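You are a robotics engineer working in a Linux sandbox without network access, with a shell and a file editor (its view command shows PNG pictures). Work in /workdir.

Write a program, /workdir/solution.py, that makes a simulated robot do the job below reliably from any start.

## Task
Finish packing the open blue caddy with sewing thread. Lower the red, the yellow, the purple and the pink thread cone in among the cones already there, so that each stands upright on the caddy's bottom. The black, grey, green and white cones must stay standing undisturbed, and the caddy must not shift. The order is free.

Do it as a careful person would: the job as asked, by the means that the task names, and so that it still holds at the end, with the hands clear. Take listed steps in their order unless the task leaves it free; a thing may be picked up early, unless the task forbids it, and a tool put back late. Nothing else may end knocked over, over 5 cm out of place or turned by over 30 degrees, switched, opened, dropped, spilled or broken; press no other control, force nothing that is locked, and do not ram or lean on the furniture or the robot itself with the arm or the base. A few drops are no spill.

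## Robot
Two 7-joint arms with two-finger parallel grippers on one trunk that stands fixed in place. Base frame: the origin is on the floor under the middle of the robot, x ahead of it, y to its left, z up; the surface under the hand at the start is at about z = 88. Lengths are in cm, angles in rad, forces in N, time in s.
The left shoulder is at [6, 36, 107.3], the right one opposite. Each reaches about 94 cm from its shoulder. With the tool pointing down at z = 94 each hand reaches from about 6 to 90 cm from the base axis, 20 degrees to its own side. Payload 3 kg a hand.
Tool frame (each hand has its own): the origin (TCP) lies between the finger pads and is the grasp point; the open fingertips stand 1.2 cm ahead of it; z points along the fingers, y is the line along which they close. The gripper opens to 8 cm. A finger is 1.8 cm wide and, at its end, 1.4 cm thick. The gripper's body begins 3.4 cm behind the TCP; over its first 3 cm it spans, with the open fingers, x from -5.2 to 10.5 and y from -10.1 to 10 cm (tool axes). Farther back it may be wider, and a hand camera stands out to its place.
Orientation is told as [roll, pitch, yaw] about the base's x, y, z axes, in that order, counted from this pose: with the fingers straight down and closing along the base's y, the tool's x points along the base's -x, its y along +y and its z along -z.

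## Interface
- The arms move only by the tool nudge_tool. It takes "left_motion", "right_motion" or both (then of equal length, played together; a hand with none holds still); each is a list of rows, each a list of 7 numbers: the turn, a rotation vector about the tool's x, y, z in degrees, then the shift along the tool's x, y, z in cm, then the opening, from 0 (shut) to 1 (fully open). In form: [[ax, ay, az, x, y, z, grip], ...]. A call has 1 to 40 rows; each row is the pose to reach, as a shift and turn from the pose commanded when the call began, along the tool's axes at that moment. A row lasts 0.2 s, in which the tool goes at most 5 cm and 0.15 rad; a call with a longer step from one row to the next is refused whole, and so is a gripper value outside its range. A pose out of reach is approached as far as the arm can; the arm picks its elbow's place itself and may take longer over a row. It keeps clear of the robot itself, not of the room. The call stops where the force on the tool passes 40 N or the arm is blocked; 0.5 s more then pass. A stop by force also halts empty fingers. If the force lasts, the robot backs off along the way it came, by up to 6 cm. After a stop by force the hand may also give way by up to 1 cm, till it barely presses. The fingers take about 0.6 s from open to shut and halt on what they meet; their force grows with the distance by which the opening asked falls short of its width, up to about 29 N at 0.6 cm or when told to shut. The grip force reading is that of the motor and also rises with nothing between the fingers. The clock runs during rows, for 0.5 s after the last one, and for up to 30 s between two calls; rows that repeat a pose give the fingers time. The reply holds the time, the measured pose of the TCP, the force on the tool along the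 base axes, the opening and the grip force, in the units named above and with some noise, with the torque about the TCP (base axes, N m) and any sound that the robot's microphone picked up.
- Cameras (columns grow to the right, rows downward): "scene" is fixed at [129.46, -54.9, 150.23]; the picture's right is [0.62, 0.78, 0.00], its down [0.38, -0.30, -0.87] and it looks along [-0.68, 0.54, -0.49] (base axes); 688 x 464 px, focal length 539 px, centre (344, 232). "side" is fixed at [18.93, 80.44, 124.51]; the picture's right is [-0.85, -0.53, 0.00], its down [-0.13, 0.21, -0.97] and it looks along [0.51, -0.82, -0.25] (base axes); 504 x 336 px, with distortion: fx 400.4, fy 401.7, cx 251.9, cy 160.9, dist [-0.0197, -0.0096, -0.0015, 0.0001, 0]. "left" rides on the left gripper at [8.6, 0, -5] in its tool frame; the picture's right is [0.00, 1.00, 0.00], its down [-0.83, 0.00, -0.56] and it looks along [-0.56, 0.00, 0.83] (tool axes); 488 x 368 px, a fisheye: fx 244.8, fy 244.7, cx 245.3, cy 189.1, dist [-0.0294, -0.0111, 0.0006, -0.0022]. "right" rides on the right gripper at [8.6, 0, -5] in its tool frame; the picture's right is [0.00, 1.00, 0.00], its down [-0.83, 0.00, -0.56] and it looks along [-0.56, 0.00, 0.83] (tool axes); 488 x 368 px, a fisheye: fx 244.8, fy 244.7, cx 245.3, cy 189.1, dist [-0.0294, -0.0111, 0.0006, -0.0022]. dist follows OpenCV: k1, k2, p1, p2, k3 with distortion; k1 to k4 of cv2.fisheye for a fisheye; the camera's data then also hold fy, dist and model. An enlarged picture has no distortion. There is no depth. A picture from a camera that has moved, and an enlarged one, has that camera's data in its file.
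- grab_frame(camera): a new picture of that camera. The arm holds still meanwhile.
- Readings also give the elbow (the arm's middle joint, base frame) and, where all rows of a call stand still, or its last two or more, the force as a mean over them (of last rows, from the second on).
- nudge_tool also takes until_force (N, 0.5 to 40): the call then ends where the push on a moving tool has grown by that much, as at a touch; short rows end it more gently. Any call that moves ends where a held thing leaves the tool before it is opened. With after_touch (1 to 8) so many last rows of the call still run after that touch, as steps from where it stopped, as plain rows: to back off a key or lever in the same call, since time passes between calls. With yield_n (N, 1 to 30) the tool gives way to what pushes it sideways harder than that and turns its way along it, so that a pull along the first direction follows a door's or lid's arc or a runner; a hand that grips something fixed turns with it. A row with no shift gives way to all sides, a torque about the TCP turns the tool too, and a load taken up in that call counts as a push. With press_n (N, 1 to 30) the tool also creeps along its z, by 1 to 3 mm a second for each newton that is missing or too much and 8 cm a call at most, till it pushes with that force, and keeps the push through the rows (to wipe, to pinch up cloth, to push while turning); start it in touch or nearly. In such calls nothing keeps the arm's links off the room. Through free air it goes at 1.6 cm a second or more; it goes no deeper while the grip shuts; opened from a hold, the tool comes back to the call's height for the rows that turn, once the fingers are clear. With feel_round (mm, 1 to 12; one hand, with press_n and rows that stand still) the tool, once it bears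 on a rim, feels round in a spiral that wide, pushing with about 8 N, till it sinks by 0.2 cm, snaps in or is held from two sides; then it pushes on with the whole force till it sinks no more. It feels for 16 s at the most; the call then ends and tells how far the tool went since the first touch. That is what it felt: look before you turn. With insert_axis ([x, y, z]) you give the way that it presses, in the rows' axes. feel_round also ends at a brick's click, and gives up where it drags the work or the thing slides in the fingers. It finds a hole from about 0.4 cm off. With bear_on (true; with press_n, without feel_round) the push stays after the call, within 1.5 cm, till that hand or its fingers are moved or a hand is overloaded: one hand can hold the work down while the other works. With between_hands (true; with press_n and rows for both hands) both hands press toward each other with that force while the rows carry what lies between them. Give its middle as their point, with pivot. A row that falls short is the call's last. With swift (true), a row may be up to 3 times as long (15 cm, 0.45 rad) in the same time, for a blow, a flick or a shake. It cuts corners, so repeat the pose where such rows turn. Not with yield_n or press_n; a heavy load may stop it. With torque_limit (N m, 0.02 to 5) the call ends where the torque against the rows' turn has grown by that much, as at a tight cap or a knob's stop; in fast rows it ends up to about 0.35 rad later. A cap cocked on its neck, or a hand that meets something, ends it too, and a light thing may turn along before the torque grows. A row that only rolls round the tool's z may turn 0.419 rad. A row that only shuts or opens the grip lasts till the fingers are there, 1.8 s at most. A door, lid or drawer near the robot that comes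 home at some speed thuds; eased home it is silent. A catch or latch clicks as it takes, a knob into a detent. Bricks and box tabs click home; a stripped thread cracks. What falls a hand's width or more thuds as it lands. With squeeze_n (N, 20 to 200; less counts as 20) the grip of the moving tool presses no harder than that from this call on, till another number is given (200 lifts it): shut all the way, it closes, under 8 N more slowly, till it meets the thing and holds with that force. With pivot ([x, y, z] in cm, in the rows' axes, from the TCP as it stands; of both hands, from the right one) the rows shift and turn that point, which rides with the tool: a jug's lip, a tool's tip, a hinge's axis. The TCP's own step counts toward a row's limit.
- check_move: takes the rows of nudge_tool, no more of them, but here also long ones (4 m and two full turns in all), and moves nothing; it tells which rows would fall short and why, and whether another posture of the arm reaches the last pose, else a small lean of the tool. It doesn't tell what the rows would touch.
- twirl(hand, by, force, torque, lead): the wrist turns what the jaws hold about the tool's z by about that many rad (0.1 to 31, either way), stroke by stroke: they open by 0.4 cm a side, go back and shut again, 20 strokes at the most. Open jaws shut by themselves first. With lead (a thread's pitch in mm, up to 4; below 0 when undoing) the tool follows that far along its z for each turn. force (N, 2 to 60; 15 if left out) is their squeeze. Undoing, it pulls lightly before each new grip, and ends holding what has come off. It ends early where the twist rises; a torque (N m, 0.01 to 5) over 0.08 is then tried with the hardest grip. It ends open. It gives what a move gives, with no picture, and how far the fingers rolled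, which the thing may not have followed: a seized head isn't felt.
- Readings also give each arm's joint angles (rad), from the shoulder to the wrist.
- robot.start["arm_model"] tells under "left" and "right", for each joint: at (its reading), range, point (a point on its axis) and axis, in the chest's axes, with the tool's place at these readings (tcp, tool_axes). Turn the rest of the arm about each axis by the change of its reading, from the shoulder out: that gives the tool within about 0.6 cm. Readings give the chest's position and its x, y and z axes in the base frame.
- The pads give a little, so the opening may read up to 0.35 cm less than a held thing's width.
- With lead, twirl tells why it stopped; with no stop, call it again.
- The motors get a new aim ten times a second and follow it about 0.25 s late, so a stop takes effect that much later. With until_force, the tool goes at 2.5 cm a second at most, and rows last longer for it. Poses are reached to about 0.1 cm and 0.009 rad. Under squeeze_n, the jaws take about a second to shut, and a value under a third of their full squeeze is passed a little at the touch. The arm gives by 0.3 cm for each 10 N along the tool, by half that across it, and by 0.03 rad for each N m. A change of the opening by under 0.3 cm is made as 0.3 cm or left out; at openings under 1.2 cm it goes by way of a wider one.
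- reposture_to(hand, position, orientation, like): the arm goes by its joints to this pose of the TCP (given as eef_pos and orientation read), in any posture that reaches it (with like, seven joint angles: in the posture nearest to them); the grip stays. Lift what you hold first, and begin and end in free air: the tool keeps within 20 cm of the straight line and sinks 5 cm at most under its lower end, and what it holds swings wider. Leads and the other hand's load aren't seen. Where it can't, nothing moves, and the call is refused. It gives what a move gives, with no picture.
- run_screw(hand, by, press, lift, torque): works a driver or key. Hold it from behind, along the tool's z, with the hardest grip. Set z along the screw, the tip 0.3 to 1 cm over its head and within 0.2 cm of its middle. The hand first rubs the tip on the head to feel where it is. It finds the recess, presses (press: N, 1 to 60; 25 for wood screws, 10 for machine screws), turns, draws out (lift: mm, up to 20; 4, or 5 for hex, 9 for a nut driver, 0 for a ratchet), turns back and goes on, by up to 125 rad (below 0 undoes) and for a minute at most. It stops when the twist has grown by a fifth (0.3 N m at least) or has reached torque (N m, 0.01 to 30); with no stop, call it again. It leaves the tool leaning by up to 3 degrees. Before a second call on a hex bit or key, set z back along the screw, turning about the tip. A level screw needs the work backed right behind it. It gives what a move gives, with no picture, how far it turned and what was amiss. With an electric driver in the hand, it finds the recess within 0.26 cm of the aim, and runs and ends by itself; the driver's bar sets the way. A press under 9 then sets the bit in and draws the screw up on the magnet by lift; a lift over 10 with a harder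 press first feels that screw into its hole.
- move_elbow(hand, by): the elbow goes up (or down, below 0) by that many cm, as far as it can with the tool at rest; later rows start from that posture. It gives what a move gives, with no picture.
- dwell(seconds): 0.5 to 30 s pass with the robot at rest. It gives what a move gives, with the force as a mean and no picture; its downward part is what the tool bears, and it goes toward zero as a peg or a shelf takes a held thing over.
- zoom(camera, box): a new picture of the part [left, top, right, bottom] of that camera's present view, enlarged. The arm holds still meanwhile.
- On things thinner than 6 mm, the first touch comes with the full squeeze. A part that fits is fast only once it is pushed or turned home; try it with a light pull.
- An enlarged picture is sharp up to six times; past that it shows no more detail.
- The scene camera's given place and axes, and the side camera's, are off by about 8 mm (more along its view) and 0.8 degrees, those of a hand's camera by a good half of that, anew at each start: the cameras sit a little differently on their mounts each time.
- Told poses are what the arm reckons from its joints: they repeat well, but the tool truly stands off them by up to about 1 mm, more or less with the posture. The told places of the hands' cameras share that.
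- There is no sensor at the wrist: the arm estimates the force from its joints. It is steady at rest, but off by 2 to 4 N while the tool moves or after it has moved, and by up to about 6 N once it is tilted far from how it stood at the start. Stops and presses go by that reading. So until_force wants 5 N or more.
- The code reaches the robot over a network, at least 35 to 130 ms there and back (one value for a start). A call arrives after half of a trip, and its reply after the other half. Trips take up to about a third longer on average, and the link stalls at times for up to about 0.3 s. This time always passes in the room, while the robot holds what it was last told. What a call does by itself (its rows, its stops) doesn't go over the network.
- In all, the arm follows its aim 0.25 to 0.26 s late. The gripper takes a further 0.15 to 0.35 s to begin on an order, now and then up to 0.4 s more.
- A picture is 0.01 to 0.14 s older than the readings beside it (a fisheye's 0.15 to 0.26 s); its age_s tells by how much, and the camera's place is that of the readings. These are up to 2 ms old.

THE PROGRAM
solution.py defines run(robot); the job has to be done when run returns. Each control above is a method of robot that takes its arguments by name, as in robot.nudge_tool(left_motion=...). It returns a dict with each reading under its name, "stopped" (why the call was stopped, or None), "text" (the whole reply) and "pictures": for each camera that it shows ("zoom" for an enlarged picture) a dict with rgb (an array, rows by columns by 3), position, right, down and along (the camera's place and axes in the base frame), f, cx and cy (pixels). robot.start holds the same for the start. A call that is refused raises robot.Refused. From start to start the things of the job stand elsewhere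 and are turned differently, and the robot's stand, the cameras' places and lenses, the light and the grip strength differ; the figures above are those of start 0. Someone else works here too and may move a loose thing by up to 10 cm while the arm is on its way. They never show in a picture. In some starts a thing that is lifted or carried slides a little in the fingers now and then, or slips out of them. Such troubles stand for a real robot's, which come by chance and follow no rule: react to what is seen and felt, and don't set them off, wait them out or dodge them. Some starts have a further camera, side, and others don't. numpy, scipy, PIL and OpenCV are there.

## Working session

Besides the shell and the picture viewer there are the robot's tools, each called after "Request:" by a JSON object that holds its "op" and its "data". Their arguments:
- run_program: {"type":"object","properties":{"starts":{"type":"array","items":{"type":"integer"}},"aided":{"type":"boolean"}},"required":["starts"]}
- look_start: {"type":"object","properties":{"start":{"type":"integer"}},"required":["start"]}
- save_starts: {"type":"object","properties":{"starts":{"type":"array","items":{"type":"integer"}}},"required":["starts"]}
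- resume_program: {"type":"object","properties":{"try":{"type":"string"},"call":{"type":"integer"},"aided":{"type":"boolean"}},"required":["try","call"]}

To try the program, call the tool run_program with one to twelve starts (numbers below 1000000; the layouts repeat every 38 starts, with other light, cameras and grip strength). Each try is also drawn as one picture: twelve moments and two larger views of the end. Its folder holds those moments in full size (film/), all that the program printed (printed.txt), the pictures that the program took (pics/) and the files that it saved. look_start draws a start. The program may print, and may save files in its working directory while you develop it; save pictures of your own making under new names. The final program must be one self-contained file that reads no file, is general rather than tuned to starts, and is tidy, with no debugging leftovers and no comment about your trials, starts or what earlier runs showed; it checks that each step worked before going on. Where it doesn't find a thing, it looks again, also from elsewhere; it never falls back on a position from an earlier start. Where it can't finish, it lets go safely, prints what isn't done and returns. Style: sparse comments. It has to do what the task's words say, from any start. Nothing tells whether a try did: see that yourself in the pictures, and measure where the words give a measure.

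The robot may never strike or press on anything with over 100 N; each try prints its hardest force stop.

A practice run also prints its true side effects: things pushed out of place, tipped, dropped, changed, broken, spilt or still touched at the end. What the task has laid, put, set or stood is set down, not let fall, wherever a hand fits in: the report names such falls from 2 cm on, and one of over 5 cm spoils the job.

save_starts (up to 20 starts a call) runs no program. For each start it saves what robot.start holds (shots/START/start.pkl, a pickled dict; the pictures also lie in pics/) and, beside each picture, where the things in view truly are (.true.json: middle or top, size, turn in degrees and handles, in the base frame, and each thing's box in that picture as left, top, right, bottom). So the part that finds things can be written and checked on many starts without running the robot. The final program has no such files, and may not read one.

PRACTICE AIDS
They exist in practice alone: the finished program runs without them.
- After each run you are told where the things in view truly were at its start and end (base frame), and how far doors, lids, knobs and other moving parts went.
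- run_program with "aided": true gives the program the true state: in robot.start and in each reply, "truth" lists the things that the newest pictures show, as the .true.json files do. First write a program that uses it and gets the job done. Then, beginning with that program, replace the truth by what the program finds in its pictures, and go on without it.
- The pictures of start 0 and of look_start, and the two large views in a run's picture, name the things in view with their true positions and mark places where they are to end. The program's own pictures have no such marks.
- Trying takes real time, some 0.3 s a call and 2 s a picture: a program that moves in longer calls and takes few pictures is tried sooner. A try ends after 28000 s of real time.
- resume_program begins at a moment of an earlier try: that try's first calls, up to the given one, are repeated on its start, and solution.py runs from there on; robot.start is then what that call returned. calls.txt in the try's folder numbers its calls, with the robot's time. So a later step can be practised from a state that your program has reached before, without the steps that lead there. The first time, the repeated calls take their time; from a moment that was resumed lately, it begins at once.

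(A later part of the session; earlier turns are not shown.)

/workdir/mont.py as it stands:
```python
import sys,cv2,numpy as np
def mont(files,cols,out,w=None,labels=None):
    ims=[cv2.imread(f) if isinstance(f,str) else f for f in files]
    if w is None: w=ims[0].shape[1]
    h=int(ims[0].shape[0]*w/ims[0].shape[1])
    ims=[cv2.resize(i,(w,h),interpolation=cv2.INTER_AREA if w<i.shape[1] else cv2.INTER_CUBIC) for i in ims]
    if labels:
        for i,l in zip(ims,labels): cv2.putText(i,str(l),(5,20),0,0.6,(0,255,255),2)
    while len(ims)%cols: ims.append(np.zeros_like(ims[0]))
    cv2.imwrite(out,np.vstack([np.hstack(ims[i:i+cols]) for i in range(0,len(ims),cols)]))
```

View /workdir/v/h.png

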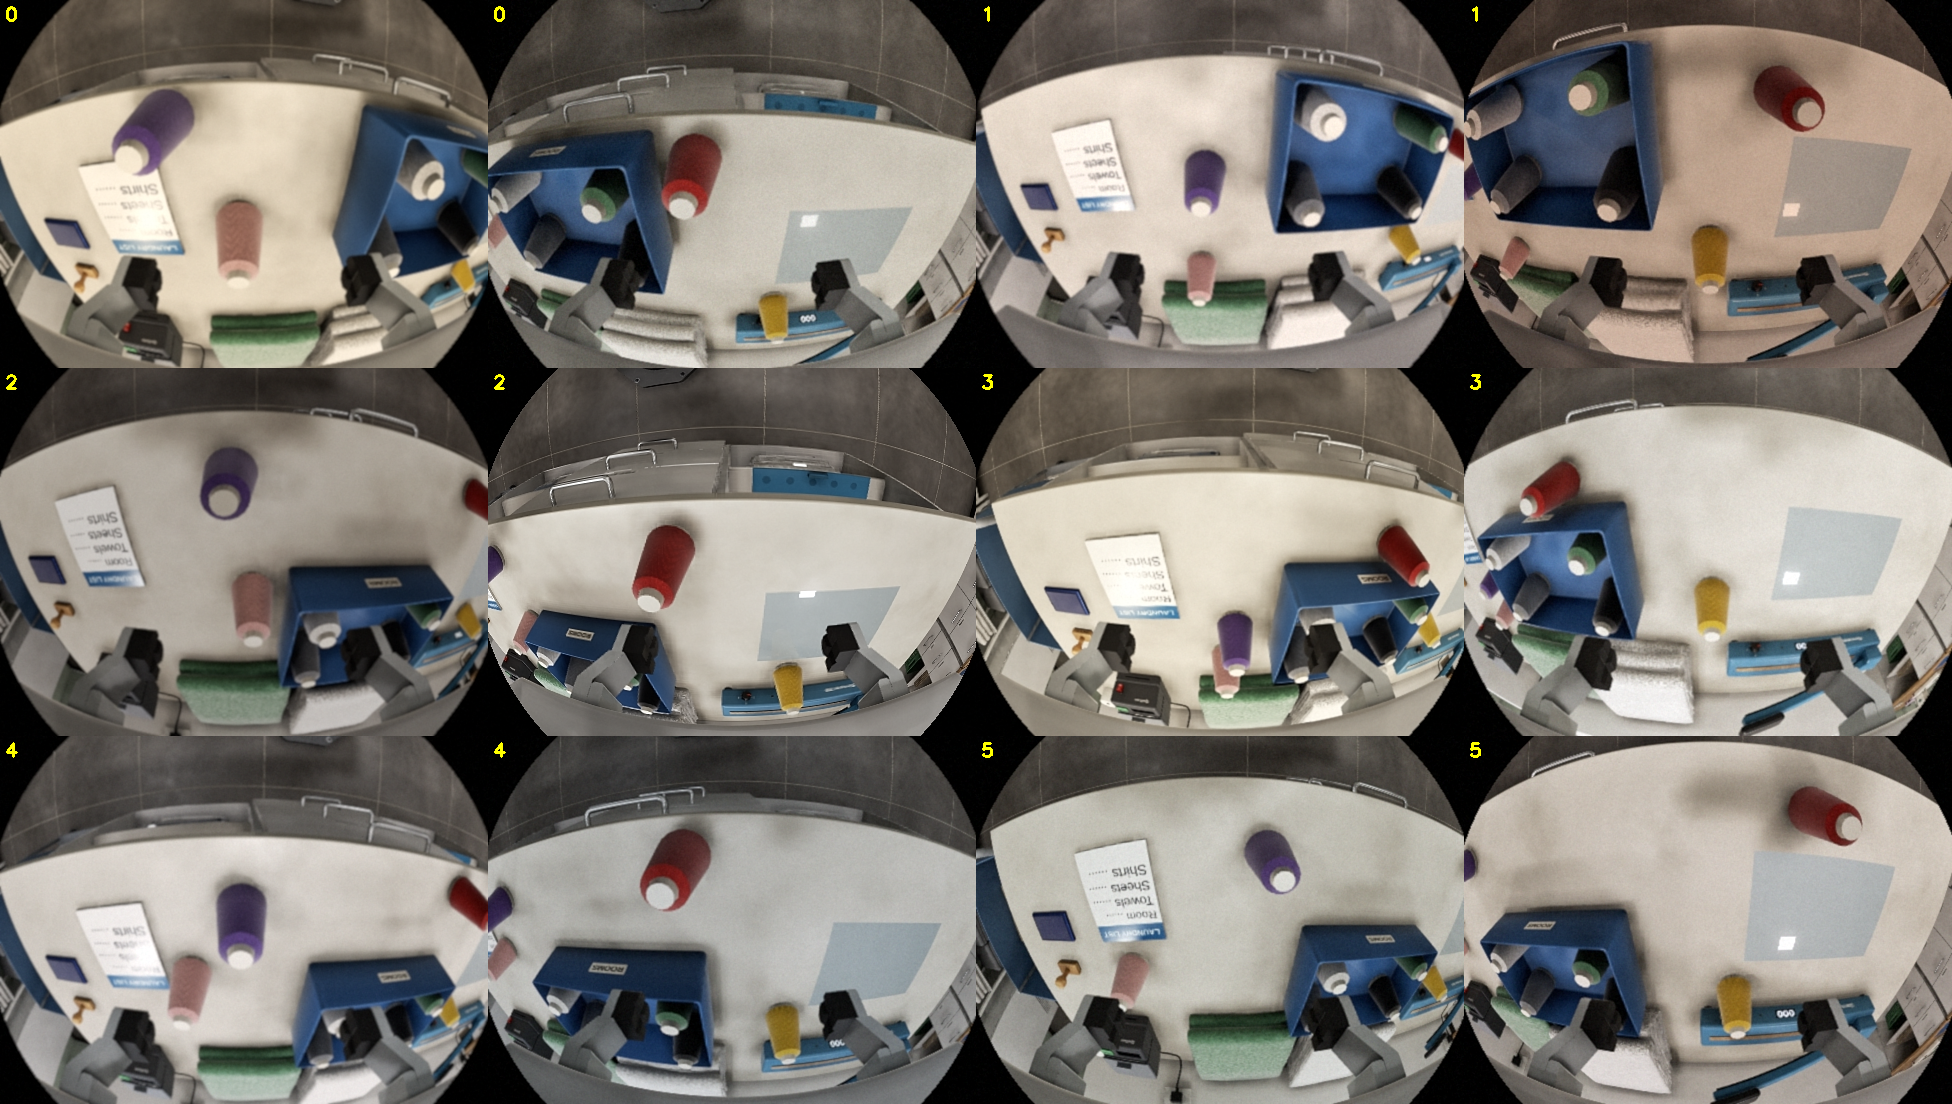

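View /workdir/v/z.png

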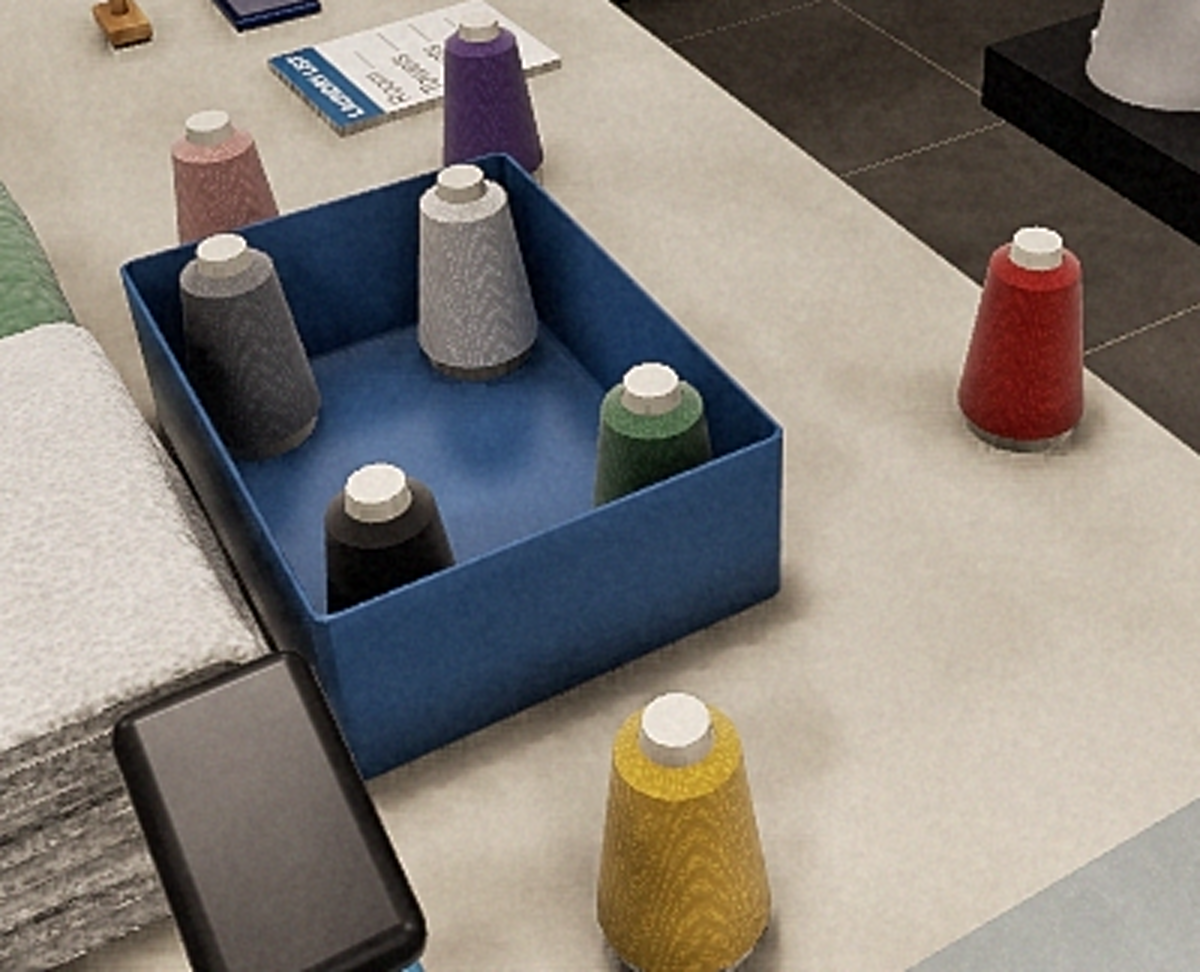

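```bash
cd /workdir; cat > kin.py <<'E'
import numpy as np, pickle, json, glob
from scipy.spatial.transform import Rotation as Rot
def truth(s):
    th={}
    for f in glob.glob(f'shots/{s}/pics/*.true.json'):
        for t in json.load(open(f))['things']:
            if 'centre' in t: th[(t['name'],tuple(t['centre']))]=t
    return list(th.values())
E
python3 -c "
from kin import *
d=pickle.load(open('shots/0/start.pkl','rb'))
m=d['arm_model']['right']
P=np.array(m['point']);A=np.array(m['axis'])
print(np.linalg.norm(P[3]-P[1]),np.linalg.norm(P[4]-P[3]),np.linalg.norm(P[6]-P[5]), np.array(m['tcp'])-P[5])
# distance shoulder-wrist vs q4
for q4 in [0.105,0.2,0.3,0.467,0.6,0.8]:
    w=P[3]+Rot.from_rotvec(A[3]*(q4-m['at'][3])).apply(P[4]-P[3]); print(q4,np.linalg.norm(w-P[1]))
def need(p,sh,L=71.5,z=99.3):
    r=np.hypot(p[0]-6,p[1]-sh)
    for th in range(0,70):
        t=np.radians(th)
        wx=r-20.7*np.sin(t)-8.8*np.cos(t); wz=z+20.7*np.cos(t)-8.8*np.sin(t)-107.3
        if np.hypot(wx,wz)<=L: return th
    return 99
for s in range(38):
    T=truth(s); cones=[t['centre'] for t in T if t['name']=='thread cone']
    ins=np.array([c for c in cones if c[2]>94]); c=ins.mean(0)
    loose=[x for x in cones if x[2]<94]
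    print(s,c[:2].round(1),'pick',[(need(x,36),need(x,-36)) for x in loose],'place L',[need(c[:2]+o,36) for o in ([-6.3,3.5],[0,7])],'R',[need(c[:2]+o,-36) for o in ([-6.3,-3.5],[0,-7])])
"
```

```text
32.66256879058964 39.27811222551308 13.846273867001191 [  8.77   0.84 -20.69]
0.105 70.77717360873298
0.2 71.30722737354382
0.3 71.69291657711933
0.467 71.9406801242564
0.6 71.7824310731137
0.8 70.95285630646401
0 [62.5 -2. ] pick [(0, 0), (16, 99), (31, 0), (45, 0)] place L [0, 0] R [0, 0]
1 [67.7 -2. ] pick [(0, 21), (16, 99), (42, 0), (99, 36)] place L [0, 0] R [0, 0]
2 [83.5  3. ] pick [(0, 0), (12, 99), (0, 0), (28, 0)] place L [0, 7] R [2, 13]
3 [80.  -8.4] pick [(0, 0), (9, 99), (99, 0), (99, 23)] place L [0, 10] R [0, 0]
4 [81. -2.] pick [(0, 0), (5, 99), (11, 0), (99, 0)] place L [0, 6] R [0, 2]
5 [84.9 -2. ] pick [(0, 41), (18, 99), (7, 0), (99, 0)] place L [4, 16] R [0, 12]
6 [75.  -6.5] pick [(0, 0), (0, 99), (37, 0), (99, 0)] place L [0, 0] R [0, 0]
7 [83.9  3. ] pick [(17, 99), (1, 99), (23, 0), (99, 12)] place L [0, 8] R [2, 14]
8 [ 75.  -13.1] pick [(0, 10), (0, 0), (0, 0), (99, 13)] place L [0, 5] R [0, 0]
9 [72.7  3. ] pick [(0, 20), (0, 99), (7, 0), (99, 5)] place L [0, 0] R [0, 0]
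10 [84.8 -2. ] pick [(0, 4), (16, 99), (99, 0), (99, 0)] place L [3, 15] R [0, 12]
11 [78.8 -7. ] pick [(0, 12), (10, 99), (0, 0), (99, 0)] place L [0, 6] R [0, 0]
12 [79.3 -7. ] pick [(0, 0), (17, 99), (0, 0), (99, 0)] place L [0, 7] R [0, 0]
13 [80.  -8.9] pick [(0, 99), (32, 99), (0, 0), (99, 0)] place L [1, 11] R [0, 0]
14 [83.7 -2. ] pick [(0, 7), (20, 99), (99, 0), (99, 23)] place L [1, 13] R [0, 9]
15 [64.4 -2. ] pick [(0, 0), (12, 99), (12, 0), (99, 27)] place L [0, 0] R [0, 0]
16 [82.6 -7. ] pick [(18, 99), (0, 14), (0, 0), (99, 2)] place L [4, 15] R [0, 2]
17 [75.  -3.1] pick [(0, 0), (14, 99), (10, 0), (99, 0)] place L [0, 0] R [0, 0]
18 [ 75.  -16.6] pick [(0, 0), (13, 99), (99, 0), (99, 20)] place L [2, 10] R [0, 0]
19 [65.5 -2. ] pick [(0, 0), (0, 46), (15, 0), (99, 0)] place L [0, 0] R [0, 0]
20 [69.3 -2. ] pick [(0, 3), (11, 99), (20, 0), (29, 0)] place L [0, 0] R [0, 0]
21 [82. -7.] pick [(0, 0), (6, 99), (99, 8), (99, 0)] place L [3, 14] R [0, 0]
22 [68.1  3. ] pick [(0, 9), (14, 99), (0, 0), (25, 0)] place L [0, 0] R [0, 0]
23 [75.  -9.4] pick [(0, 11), (0, 33), (0, 0), (99, 7)] place L [0, 0] R [0, 0]
24 [78.7 -7. ] pick [(0, 0), (0, 18), (19, 0), (99, 0)] place L [0, 6] R [0, 0]
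25 [83.3 -2. ] pick [(0, 5), (0, 26), (21, 0), (99, 0)] place L [0, 11] R [0, 8]
26 [67.1 -2. ] pick [(0, 99), (0, 15), (16, 0), (99, 0)] place L [0, 0] R [0, 0]
27 [83. -2.] pick [(27, 99), (1, 99), (0, 0), (99, 0)] place L [0, 11] R [0, 7]
28 [81.8  3. ] pick [(0, 47), (3, 99), (99, 6), (99, 45)] place L [0, 3] R [0, 9]
29 [ 75.  -13.9] pick [(0, 0), (0, 42), (99, 0), (99, 15)] place L [0, 6] R [0, 0]
30 [81.2 -2. ] pick [(0, 0), (0, 99), (99, 0), (99, 2)] place L [0, 6] R [0, 2]
31 [84.9 -2. ] pick [(0, 0), (28, 99), (0, 0), (99, 3)] place L [4, 16] R [0, 12]
32 [90.1 -2. ] pick [(0, 0), (22, 99), (99, 0), (99, 25)] place L [17, 32] R [12, 27]
33 [75.  -6.1] pick [(0, 0), (19, 99), (99, 0), (99, 13)] place L [0, 0] R [0, 0]
34 [67.4 -2. ] pick [(0, 0), (11, 99), (42, 0), (99, 19)] place L [0, 0] R [0, 0]
35 [84.4 -2. ] pick [(0, 3), (16, 99), (0, 0), (99, 14)] place L [2, 14] R [0, 10]
36 [66.2 -2. ] pick [(0, 0), (15, 99), (0, 0), (99, 3)] place L [0, 0] R [0, 0]
37 [63.8 -2. ] pick [(0, 43), (6, 99), (26, 0), (44, 0)] place L [0, 0] R [0, 0]
```

```bash
cd /workdir; cat > base.py <<'E'
import numpy as np, pickle, time
from scipy.spatial.transform import Rotation as Rot
R0=np.diag([-1.,1.,-1.])
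def pose(r,h):
    return np.array(r[h+'_eef_pos'],float), Rot.from_euler('xyz',r[h+'_orientation']).as_matrix()@R0
def frame(yaw,tilt=0.0):
    return (Rot.from_euler('z',yaw,degrees=True)*Rot.from_euler('y',-tilt,degrees=True)).as_matrix()@R0
class B:
    def __init__(s,robot):
        s.robot=robot; s.r=robot.start; s.g={'left':1.,'right':1.}; s.n=0
    def rows(s,h,p,R,g,step=4.,turn=.12):
        p0,Ra=pose(s.r,h)
        if R is None: R=Ra
        d=Ra.T@(np.array(p,float)-p0); w=Rot.from_matrix(Ra.T@R).as_rotvec()
        n=int(max(1,np.ceil(np.linalg.norm(d)/step),np.ceil(np.linalg.norm(w)/turn)))
        return [[*np.degrees(w*k/n),*(d*k/n),g] for k in range(1,n+1)]
    def go(s,h,p,R=None,g=None,step=4.,hold=0,**kw):
        if g is not None: s.g[h]=g
        rows=s.rows(h,p,R,s.g[h],step); rows+= [rows[-1]]*hold
        s.r=s.robot.nudge_tool(**{h+'_motion':[[float(x) for x in r] for r in rows]},**kw)
        s.show(h); return s.r
    def grip(s,h,g,**kw):
        s.g[h]=g
        s.r=s.robot.nudge_tool(**{h+'_motion':[[0,0,0,0,0,0,g]]},**kw); s.show(h); return s.r
    def show(s,h):
        r=s.r; print(round(r['time'],1),h,r[h+'_eef_pos'],r[h+'_orientation'],'F',r[h+'_contact_force'],'op',r[h+'_opening'],r[h+'_gripper_force'],'q',r[h+'_joint angles'],r['stopped'],list(r.get('pictures',{})))
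    def save(s,r,tag):
        s.n+=1; pickle.dump(r,open(f'{s.n:03d}_{tag}.pkl','wb'))
    def zoomat(s,cam,p,half,tag):
        c=s.robot.start['pictures'][cam]; d=np.array(p)-c['position']; z=d@c['along']
        u=c['cx']+c['f']*(d@c['right'])/z; v=c['cy']+c['f']*(d@c['down'])/z; k=half*c['f']/z
        r=s.robot.zoom(camera=cam,box=[int(u-k),int(v-k*.8),int(u+k),int(v+k*.8)]); s.save(r,tag); return r
E
cat > e1.py <<'E'
def run(robot):
    b=B(robot)
    r=b.go('right',[75,-25,112],frame(0)); print(r['text'])
    print(robot.check_move(right_motion=b.rows('right',[105,-25,112],frame(0),1.))['text'])
    r=robot.check_move(right_motion=b.rows('right',[80,-25,112],frame(0),1.)); print(r)
    for yaw in [0,45,90,-45,-90,-135,-180]:
        b.go('right',[75,-25,112],frame(yaw))
        r=b.zoomat('scene',[75,-25,119],17,f'y{yaw}')
    print(r['text']); print({k:v for k,v in r['pictures']['zoom'].items() if k!='rgb'},r['pictures']['zoom']['rgb'].shape)
    b.zoomat('scene',[75,-25,114],7,f'fing')
    b.grip('right',0.0)
    b.zoomat('scene',[75,-25,114],7,f'fing')
    b.save(robot.grab_frame(camera='right'),'hand')
    b.zoomat('scene',[72.6,-27.2,94],8,'cone')
E
cat base.py e1.py > solution.py
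```

```text
(no output)
```

Request:
{"op": "run_program", "data": {"starts": [1], "aided": true}}

```text
start 1: the program ran to its end; ended at 18 s after 22 calls; force stops 0; side effects: none; picture: runs/003_start1/film.png
truly, at the start (base frame, cm): thread cone middle [63.3, 28.8, 93.7], turned 92.0 degrees; room caddy top [67.7, -2.0, 88.3], turned -90.0 degrees; thread cone middle [89.5, 20.0, 93.7], turned -53.0 degrees; thread cone middle [72.6, -27.2, 93.7], turned -101.0 degrees; thread cone middle [96.3, -29.0, 93.7], turned -173.0 degrees; thread cone middle [74.2, 8.5, 94.1], turned 180.0 degrees; thread cone middle [74.2, -12.5, 94.1], turned 180.0 degrees; thread cone middle [61.2, 8.5, 94.1], turned 180.0 degrees; thread cone middle [61.2, -12.5, 94.1], turned 180.0 degrees; room caddy middle [67.7, -2.0, 93.0], turned -90.0 degrees; film sleeve middle [80.0, 45.0, 88.0], its own corners [[90.0, 58.0, 88.0], [70.0, 58.0, 88.0], [70.0, 32.0, 88.0], [90.0, 32.0, 88.0]], 100% lying open; laundry list pad middle [73.0, -48.0, 88.4], turned -86.0 degrees; bag sealer timer dial middle [101.8, 30.0, 91.2], turned to -80.0 degrees (shut -80.0, open 80.0)
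truly, at the end (base frame, cm): thread cone middle [63.3, 28.8, 93.7], turned 92.0 degrees; room caddy top [67.7, -2.0, 88.3], turned -90.0 degrees; thread cone middle [89.5, 20.0, 93.7], turned -53.0 degrees; thread cone middle [72.6, -27.2, 93.7], turned -101.0 degrees; thread cone middle [96.3, -29.0, 93.7], turned -173.0 degrees; thread cone middle [74.2, 8.5, 94.1], turned 180.0 degrees; thread cone middle [74.2, -12.5, 94.1], turned 180.0 degrees; thread cone middle [61.2, 8.5, 94.1], turned 180.0 degrees; thread cone middle [61.2, -12.5, 94.1], turned 180.0 degrees; room caddy middle [67.7, -2.0, 93.0], turned -90.0 degrees; laundry list pad middle [73.0, -48.0, 88.4], turned -86.0 degrees; film sleeve middle [80.0, 45.0, 88.0], its own corners [[90.0, 58.0, 88.0], [70.0, 58.0, 88.0], [70.0, 32.0, 88.0], [90.0, 32.0, 88.0]], 100% lying open; bag sealer timer dial middle [101.8, 30.0, 91.2], turned to -80.0 degrees (shut -80.0, open 80.0)
truly, parts that move: bag sealer timer dial turns from -80 (shut) to 80 (open) degrees: -80 at the start, -80 to -80 on the way, -80 at the end
': [61.2, 8.5, 94.1], 'size': [6.0, 6.0, 11.5], 'yaw': 180.0, 'tilt': 0, 'foot_top_z': [88.4, 99.9]}, {'name': 'thread cone', 'centre': [61.2, -12.5, 94.1], 'size': [6.0, 6.0, 11.5], 'yaw': 180.0, 'tilt': 0, 'foot_top_z': [88.4, 99.9]}, {'name': 'room caddy', 'centre': [67.7, -2.0, 93.0], 'size': [30.0, 22.0, 10.0], 'yaw': -90.0, 'tilt': 0, 'foot_top_z': [88.0, 98.0]}, {'name': 'laundry list pad', 'centre': [73.0, -48.0, 88.4], 'size': [13.0, 18.0, 0.9], 'yaw': -86.0, 'tilt': 0, 'foot_top_z': [88.0, 88.9]}, {'name': 'film sleeve', 'centre': [80.0, 45.0, 88.0], 'corners': [[70.0, 32.0, 88.0], [90.0, 32.0, 88.0], [90.0, 58.0, 88.0], [70.0, 58.0, 88.0]], 'top_z': 88.0, 'own_corners': [[90.0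, 58.0, 88.0], [70.0, 58.0, 88.0], [70.0, 32.0, 88.0], [90.0, 32.0, 88.0]], 'lies_open': 1.0}, {'name': 'bag sealer timer dial', 'centre': [101.8, 30.0, 91.2], 'handles': [[101.7, 30.0, 91.2]], 'moves': 'turns', 'axis': [1.0, 0.0, 0.0], 'pivot': [102.5, 30.0, 91.2], 'now': -80.0, 'shut_open': [-80.0, 80.0]}], 'pictures': {}}
2.2 right [75.12, -24.99, 111.98] [0.0, 0.0, 0.0] F [1.2, -1.2, 0.9] op 7.99 0.2 q [0.101, 0.482, 0.077, 1.271, -0.037, 1.391, 0.178] None []
4.3 right [74.96, -24.95, 111.92] [-0.002, -0.005, 0.787] F [0.5, -1.1, -0.2] op 7.99 0.0 q [0.024, 0.476, 0.182, 1.29, -0.082, 1.377, -0.585] None []
6.3 right [75.0, -25.04, 112.05] [0.003, 0.002, 1.572] F [1.1, 0.2, 0.8] op 7.99 0.0 q [-0.049, 0.494, 0.284, 1.269, -0.136, 1.401, -1.344] None []
11.0 right [75.02, -24.93, 112.0] [0.005, 0.0, -0.787] F [1.2, -0.9, 0.6] op 7.99 0.0 q [0.183, 0.475, -0.035, 1.283, 0.019, 1.382, 0.935] None []
13.0 right [74.99, -25.08, 111.98] [-0.003, -0.005, -1.571] F [0.7, 0.0, 0.5] op 7.99 0.1 q [0.262, 0.483, -0.141, 1.272, 0.063, 1.395, 1.695] None []
15.2 right [75.01, -24.75, 112.19] [0.004, 0.003, -2.354] F [0.9, -1.0, 0.7] op 7.99 0.2 q [0.949, 1.012, -1.503, 1.213, 1.025, 1.698, 2.075] None []
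16.3 right [74.98, -25.03, 111.9] [0.0, 0.0, -2.433] F [1.8, -0.6, 0.5] op 7.99 0.0 q [0.871, 1.401, -1.986, 1.194, 1.559, 2.018, 2.072] None []
2.56 times; it has an f, cx and cy of its own
{'position': array([  45.98, -113.55,  144.95]), 'right': array([ 0.9716, -0.2365,  0.    ]), 'down': array([-0.0827, -0.3395, -0.937 ]), 'along': array([ 0.2216,  0.9104, -0.3494]), 'f': 1634.0, 'cx': 222.2, 'cy': 371.7, 'age_s': 0.04} (464, 688, 3)
18.2 right [74.99, -25.05, 111.94] [0.0, 0.002, -2.433] F [1.9, -0.8, 0.2] op 0.0 20.0 q [0.871, 1.4, -1.986, 1.192, 1.559, 2.018, 2.073] None []
```

```bash
cd /workdir; ls runs runs/003_start1 runs/003_start1/pics; cut -c1-600 runs/003_start1/printed.txt | head -40; cat runs/003_start1/calls.txt | cut -c1-200
```

```text
runs:
003_start1

runs/003_start1:
001_y0.pkl
002_y45.pkl
003_y90.pkl
004_y-45.pkl
005_y-90.pkl
006_y-135.pkl
007_y-180.pkl
008_fing.pkl
009_fing.pkl
010_hand.pkl
011_cone.pkl
calls.txt
film
film.png
pics
printed.txt
solution.py

runs/003_start1/pics:
000_left.json
000_left.png
000_right.json
000_right.png
000_scene.json
000_scene.png
000_side.json
000_side.png
005_zoom.json
005_zoom.png
007_zoom.json
007_zoom.png
010_zoom.json
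010_zoom.png
012_zoom.json
012_zoom.png
015_zoom.json
015_zoom.png
017_zoom.json
017_zoom.png
019_zoom.json
019_zoom.png
020_zoom.json
020_zoom.png
023_zoom.json
023_zoom.png
024_right.json
024_right.png
025_zoom.json
025_zoom.png
1.4 right [74.92, -24.98, 112.06] [0.0, 0.003, 0.0] F [1.3, -1.0, 1.4] op 7.99 0.1 q [0.101, 0.48, 0.077, 1.274, -0.035, 1.393, 0.178] None []
time: 1.4
left_eef_pos: [66.37, 19.95, 114.12]
left_orientation: [0.0, -0.002, -0.002]
left_contact_force: [0.1, 0.6, -0.8]
left_ft_torque: [0.06, -0.18, 0.09]
left_opening: 7.99
left_gripper_force: 0.0
left_joint angles: [0.182, 0.204, 0.087, 1.625, -0.019, 1.312, 0.271]
left_elbow: [20.11, 32.7, 136.6]
right_eef_pos: [74.92, -24.98, 112.06]
right_orientation: [0.0, 0.003, 0.0]
right_contact_force: [1.3, -1.0, 1.4]
right_ft_torque: [0.12, 0.04, -0.13]
right_opening: 7.99
right_gripper_force: 0.1
right_joint angles: [0.101, 0.48, 0.077, 1.274, -0.035, 1.393, 0.178]
right_elbow: [27.69, -33.11, 131.48]
right joints allow a turn about the tool's z of: [1.92, -4.014]
chest position: [-0.06, 0.01, 107.31]
chest axes: [[1.0, 0.0001, 0.0004], [-0.0001, 1.0, -0.0001], [-0.0004, 0.0001, 1.0]]
right hand would fall short: row 2, 3, 4, 5, 6, 7, 8 (row 2: the arm is stretched; short by 1.2 cm and 0.0 rad; no clear posture reaches the last pose from here)
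{'stopped': None, 'text': 'every row is in reach', 'every row is in reach': '', 'truth': [{'name': 'thread cone', 'centre': [63.3, 28.8, 93.7], 'size': [6.0, 6.0, 11.5], 'yaw': 92.0, 'tilt': 0, 'foot_top_z': [88.0, 99.5]}, {'name': 'room caddy', 'top': [67.7, -2.0, 88.3], 'size': [28.4, 20.4], 'yaw': -90.0}, {'name': 'thread cone', 'centre': [89.5, 20.0, 93.7], 'size': [6.0, 6.0, 11.5], 'yaw': -53.0, 'tilt': 0, 'foot_top_z': [88.0, 99.5]}, {'name': 'thread cone', 'centre': [72.6, -27.2, 93.7], 'size': [6.0, 6.0, 11.5], 'yaw': -101.0, 'tilt': 0, 'foot_top_z': [88.0, 99.5]}, {'name': 'thread con
2.2 right [75.12, -24.99, 111.98] [0.0, 0.0, 0.0] F [1.2, -1.2, 0.9] op 7.99 0.2 q [0.101, 0.482, 0.077, 1.271, -0.037, 1.391, 0.178] None []
4.3 right [74.96, -24.95, 111.92] [-0.002, -0.005, 0.787] F [0.5, -1.1, -0.2] op 7.99 0.0 q [0.024, 0.476, 0.182, 1.29, -0.082, 1.377, -0.585] None []
6.3 right [75.0, -25.04, 112.05] [0.003, 0.002, 1.572] F [1.1, 0.2, 0.8] op 7.99 0.0 q [-0.049, 0.494, 0.284, 1.269, -0.136, 1.401, -1.344] None []
11.0 right [75.02, -24.93, 112.0] [0.005, 0.0, -0.787] F [1.2, -0.9, 0.6] op 7.99 0.0 q [0.183, 0.475, -0.035, 1.283, 0.019, 1.382, 0.935] None []
13.0 right [74.99, -25.08, 111.98] [-0.003, -0.005, -1.571] F [0.7, 0.0, 0.5] op 7.99 0.1 q [0.262, 0.483, -0.141, 1.272, 0.063, 1.395, 1.695] None []
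15.2 right [75.01, -24.75, 112.19] [0.004, 0.003, -2.354] F [0.9, -1.0, 0.7] op 7.99 0.2 q [0.949, 1.012, -1.503, 1.213, 1.025, 1.698, 2.075] None []
16.3 right [74.98, -25.03, 111.9] [0.0, 0.0, -2.433] F [1.8, -0.6, 0.5] op 7.99 0.0 q [0.871, 1.401, -1.986, 1.194, 1.559, 2.018, 2.072] None []
2.56 times; it has an f, cx and cy of its own
{'position': array([  45.98, -113.55,  144.95]), 'right': array([ 0.9716, -0.2365,  0.    ]), 'down': array([-0.0827, -0.3395, -0.937 ]), 'along': array([ 0.2216,  0.9104, -0.3494]), 'f': 1634.0, 'cx': 222.2, 'cy': 371.7, 'age_s': 0.04} (464, 688, 3)
18.2 right [74.99, -25.05, 111.94] [0.0, 0.002, -2.433] F [1.9, -0.8, 0.2] op 0.0 20.0 q [0.871, 1.4, -1.986, 1.192, 1.559, 2.018, 2.073] None []
1 1.4 s nudge_tool
2 1.4 s check_move
3 1.5 s check_move
4 2.2 s nudge_tool
5 2.3 s zoom
6 4.3 s nudge_tool
7 4.4 s zoom
8 6.3 s nudge_tool
9 6.4 s zoom
10 11.0 s nudge_tool
11 11.0 s zoom
12 13.0 s nudge_tool
13 13.1 s zoom
14 15.2 s nudge_tool
15 15.2 s zoom
16 16.3 s nudge_tool
17 16.4 s zoom
18 16.4 s zoom
19 18.2 s nudge_tool
20 18.3 s zoom
21 18.3 s grab_frame
22 18.4 s zoom
```

```bash
cd /workdir; python3 -c "
from mont import *
import glob
f=sorted(glob.glob('runs/003_start1/pics/*zoom.png'))
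mont(f[:6],3,'v/a.png')
mont([f[6],f[7],f[8],f[9] if len(f)>9 else f[8]],2,'v/b.png',900)
print(f)
"
```

```text
['runs/003_start1/pics/005_zoom.png', 'runs/003_start1/pics/007_zoom.png', 'runs/003_start1/pics/010_zoom.png', 'runs/003_start1/pics/012_zoom.png', 'runs/003_start1/pics/015_zoom.png', 'runs/003_start1/pics/017_zoom.png', 'runs/003_start1/pics/019_zoom.png', 'runs/003_start1/pics/020_zoom.png', 'runs/003_start1/pics/023_zoom.png', 'runs/003_start1/pics/025_zoom.png']
```

View /workdir/v/a.png

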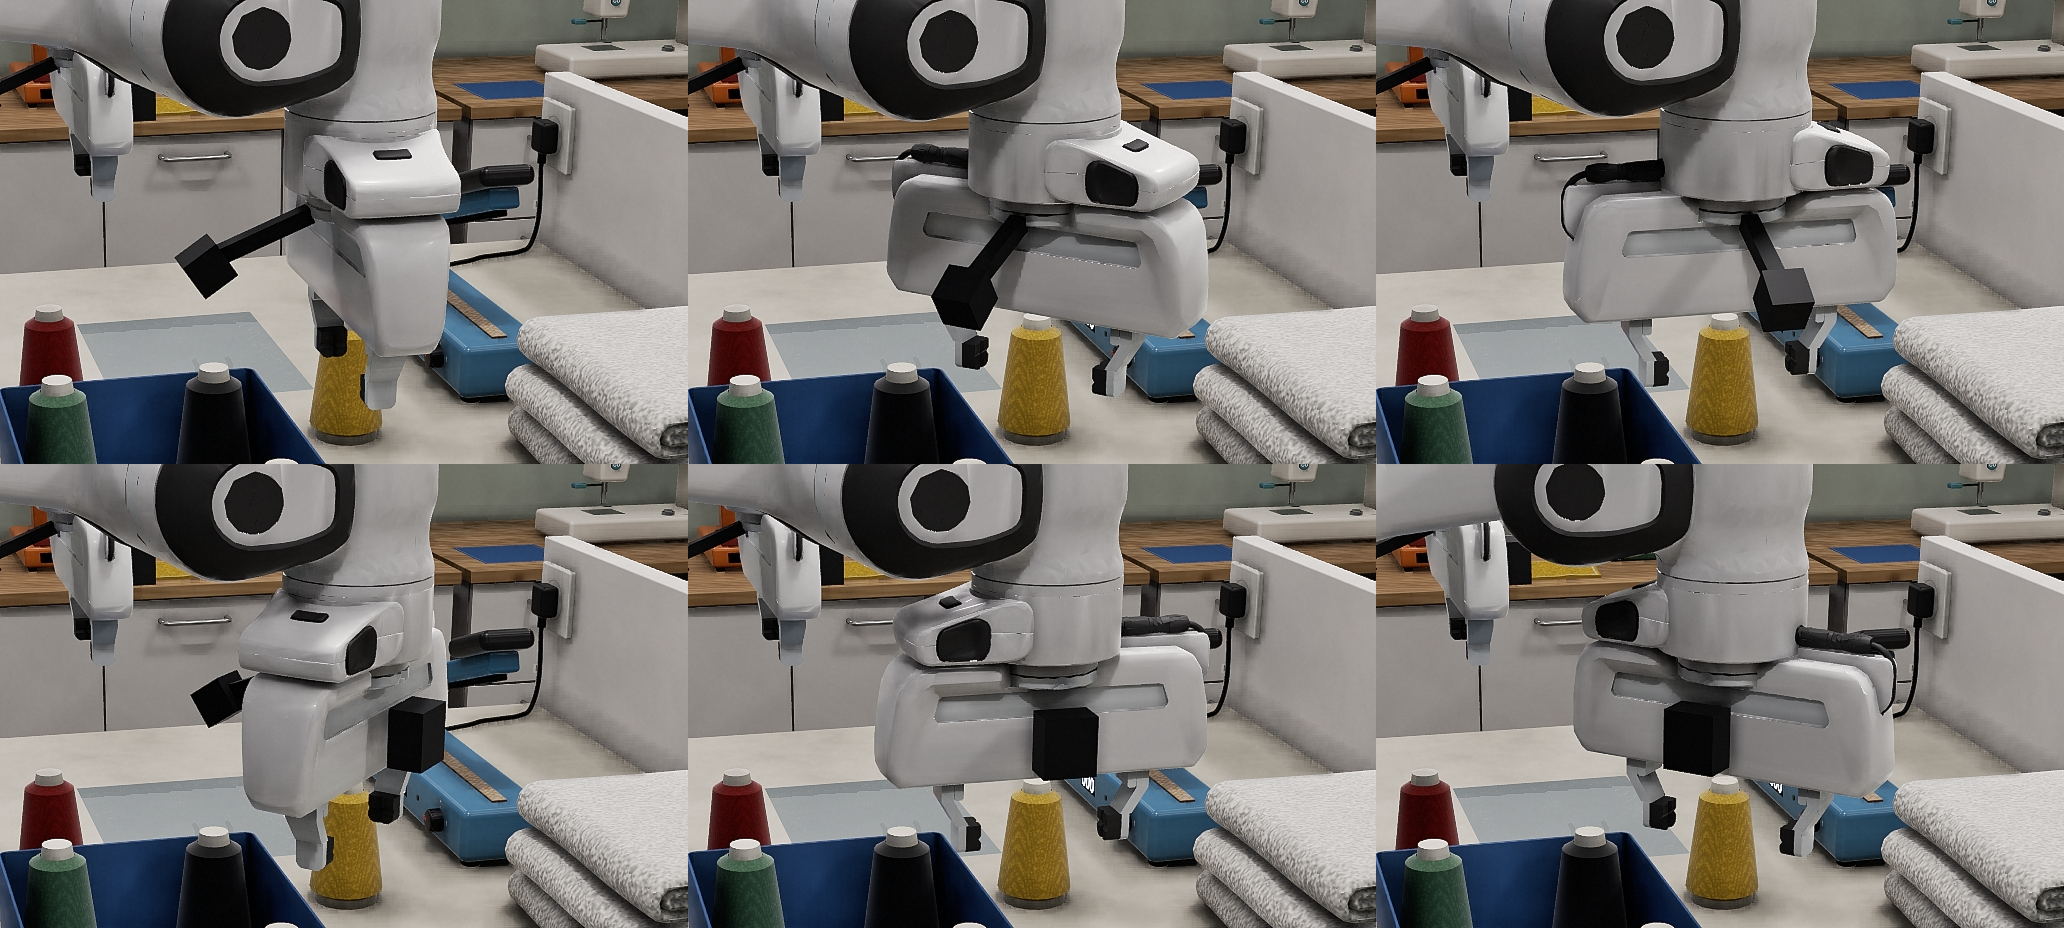

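View /workdir/v/b.png

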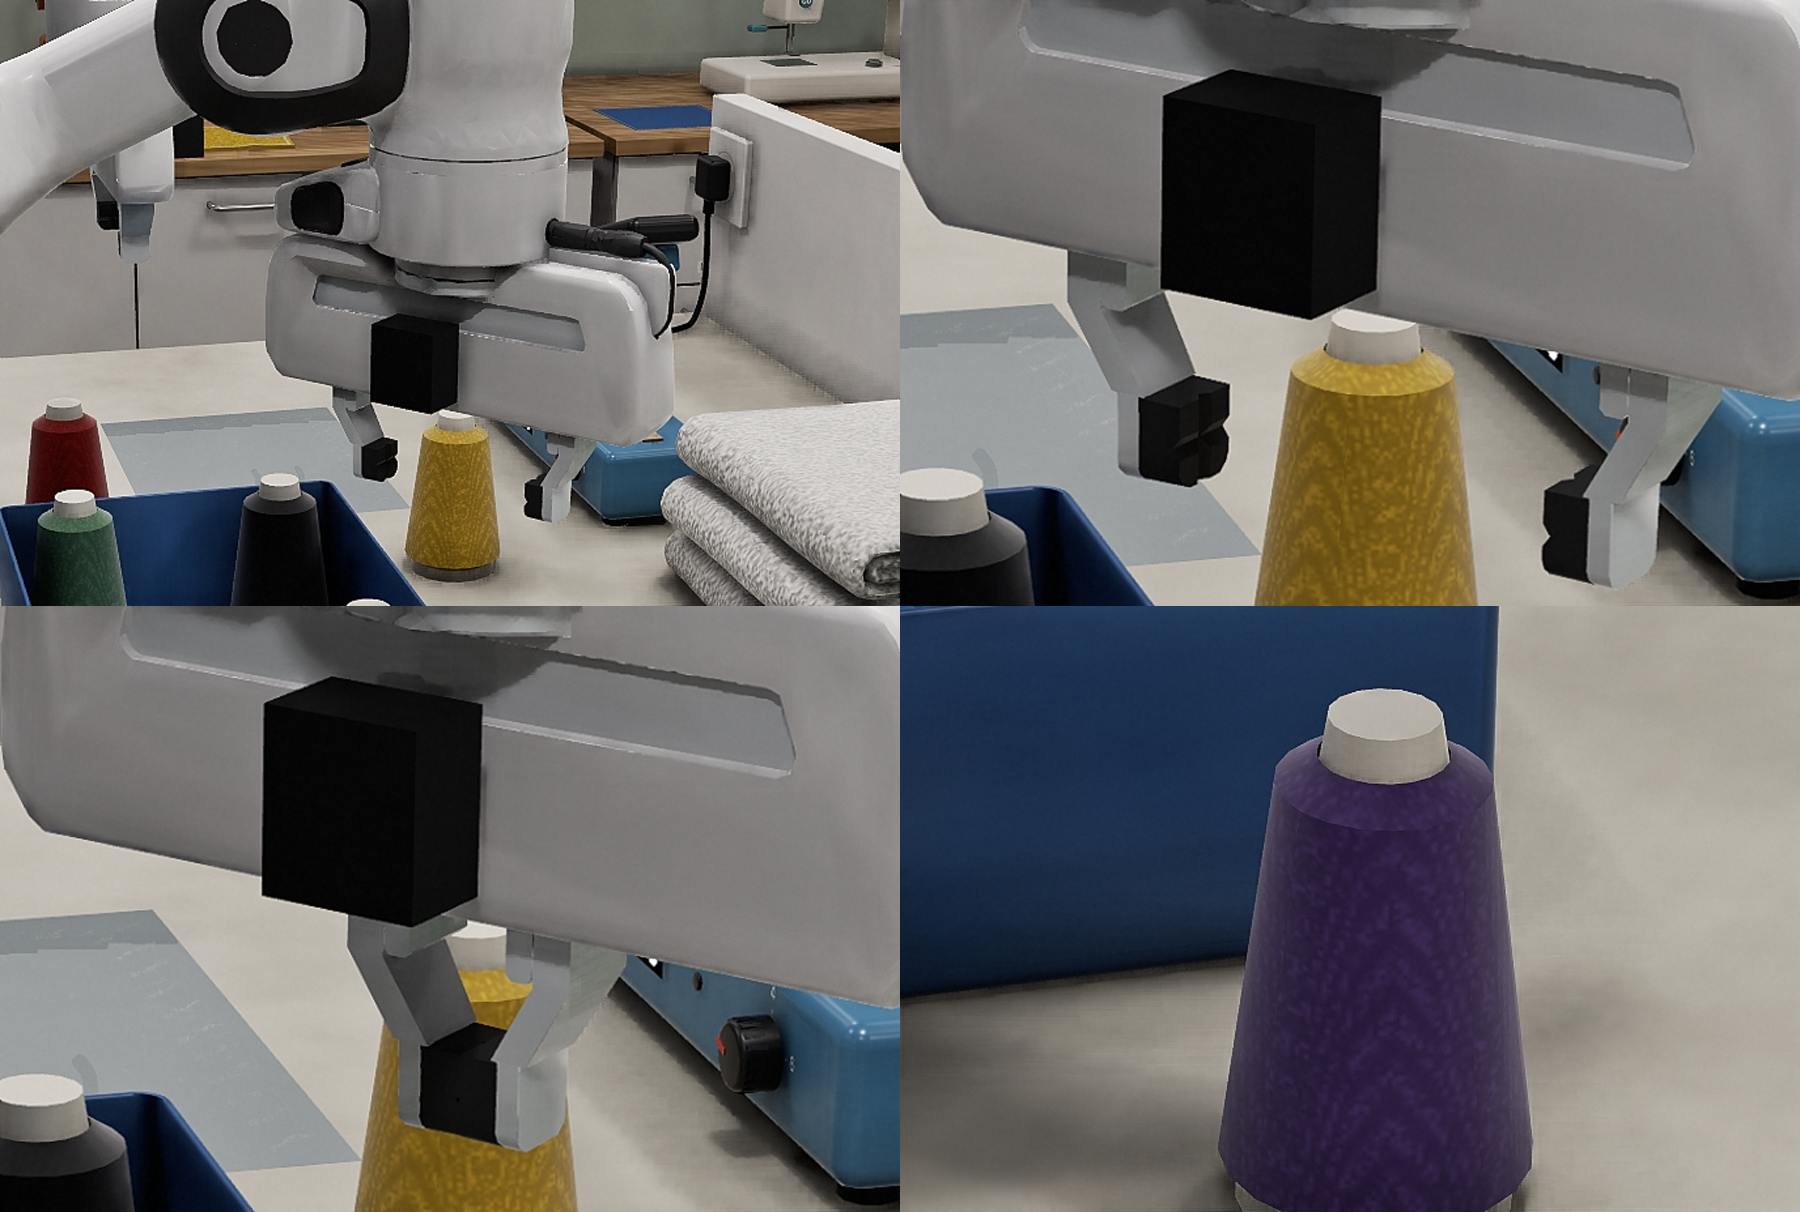

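```bash
cd /workdir; cat > e2.py <<'E'
def tr(b,p):
    c=[t for t in b.r['truth'] if t['name']=='thread cone']
    t=min(c,key=lambda t:np.hypot(t['centre'][0]-p[0],t['centre'][1]-p[1])); print('     cone',t['centre'],t['tilt'],t['yaw'],t['foot_top_z']); return t
def run(robot):
    b=B(robot); h='right'
    c=[t['centre'] for t in robot.start['truth'] if t['name']=='thread cone' and t['centre'][2]<94 and t['centre'][1]<0]
    p=min(c,key=lambda c:c[0])
    b.go(h,[p[0],p[1],110],frame(0))
    b.save(robot.grab_frame(camera=h),'above')
    for d in [-0.6,-0.2,0.6,1.0,1.5,2.0,2.5,2.9]:
        print('depth',d)
        b.go(h,[p[0],p[1],99.5-d],frame(0),step=2,hold=1)
        b.grip(h,0); t=tr(b,p)
        b.grip(h,1); p=tr(b,p)['centre']
    for d,tilt in [(2.4,0),(-0.2,0),(2.0,30)]:
        print('LIFT',d,tilt)
        b.go(h,[p[0],p[1],104],frame(0,tilt),step=2,hold=1)
        b.go(h,[p[0],p[1],99.5-d],frame(0,tilt),step=2,hold=1)
        b.save(robot.grab_frame(camera=h),'around')
        b.grip(h,0); t=tr(b,p)
        b.go(h,[p[0],p[1],111-d],frame(0,tilt),step=2); tr(b,p)
        b.save(robot.grab_frame(camera=h),'held')
        b.zoomat('scene',[p[0],p[1],108],12,'held')
        b.go(h,[p[0],p[1]+10,111-d],frame(0,tilt),step=3); tr(b,[p[0],p[1]+10])
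        b.go(h,[p[0],p[1],111-d],frame(0,tilt),step=3); tr(b,p)
        b.go(h,[p[0],p[1],100.5-d],frame(0,tilt),step=2); tr(b,p)
        r=b.go(h,[p[0],p[1],98.5-d],frame(0,tilt),step=.2,until_force=6); tr(b,p); print(r['text'][:200])
        b.grip(h,.7); p=tr(b,p)['centre']
        b.grip(h,1)
        b.go(h,[p[0],p[1],104],frame(0,tilt),step=2,hold=1)
E
cat base.py e2.py > solution.py
```

```text
(no output)
```

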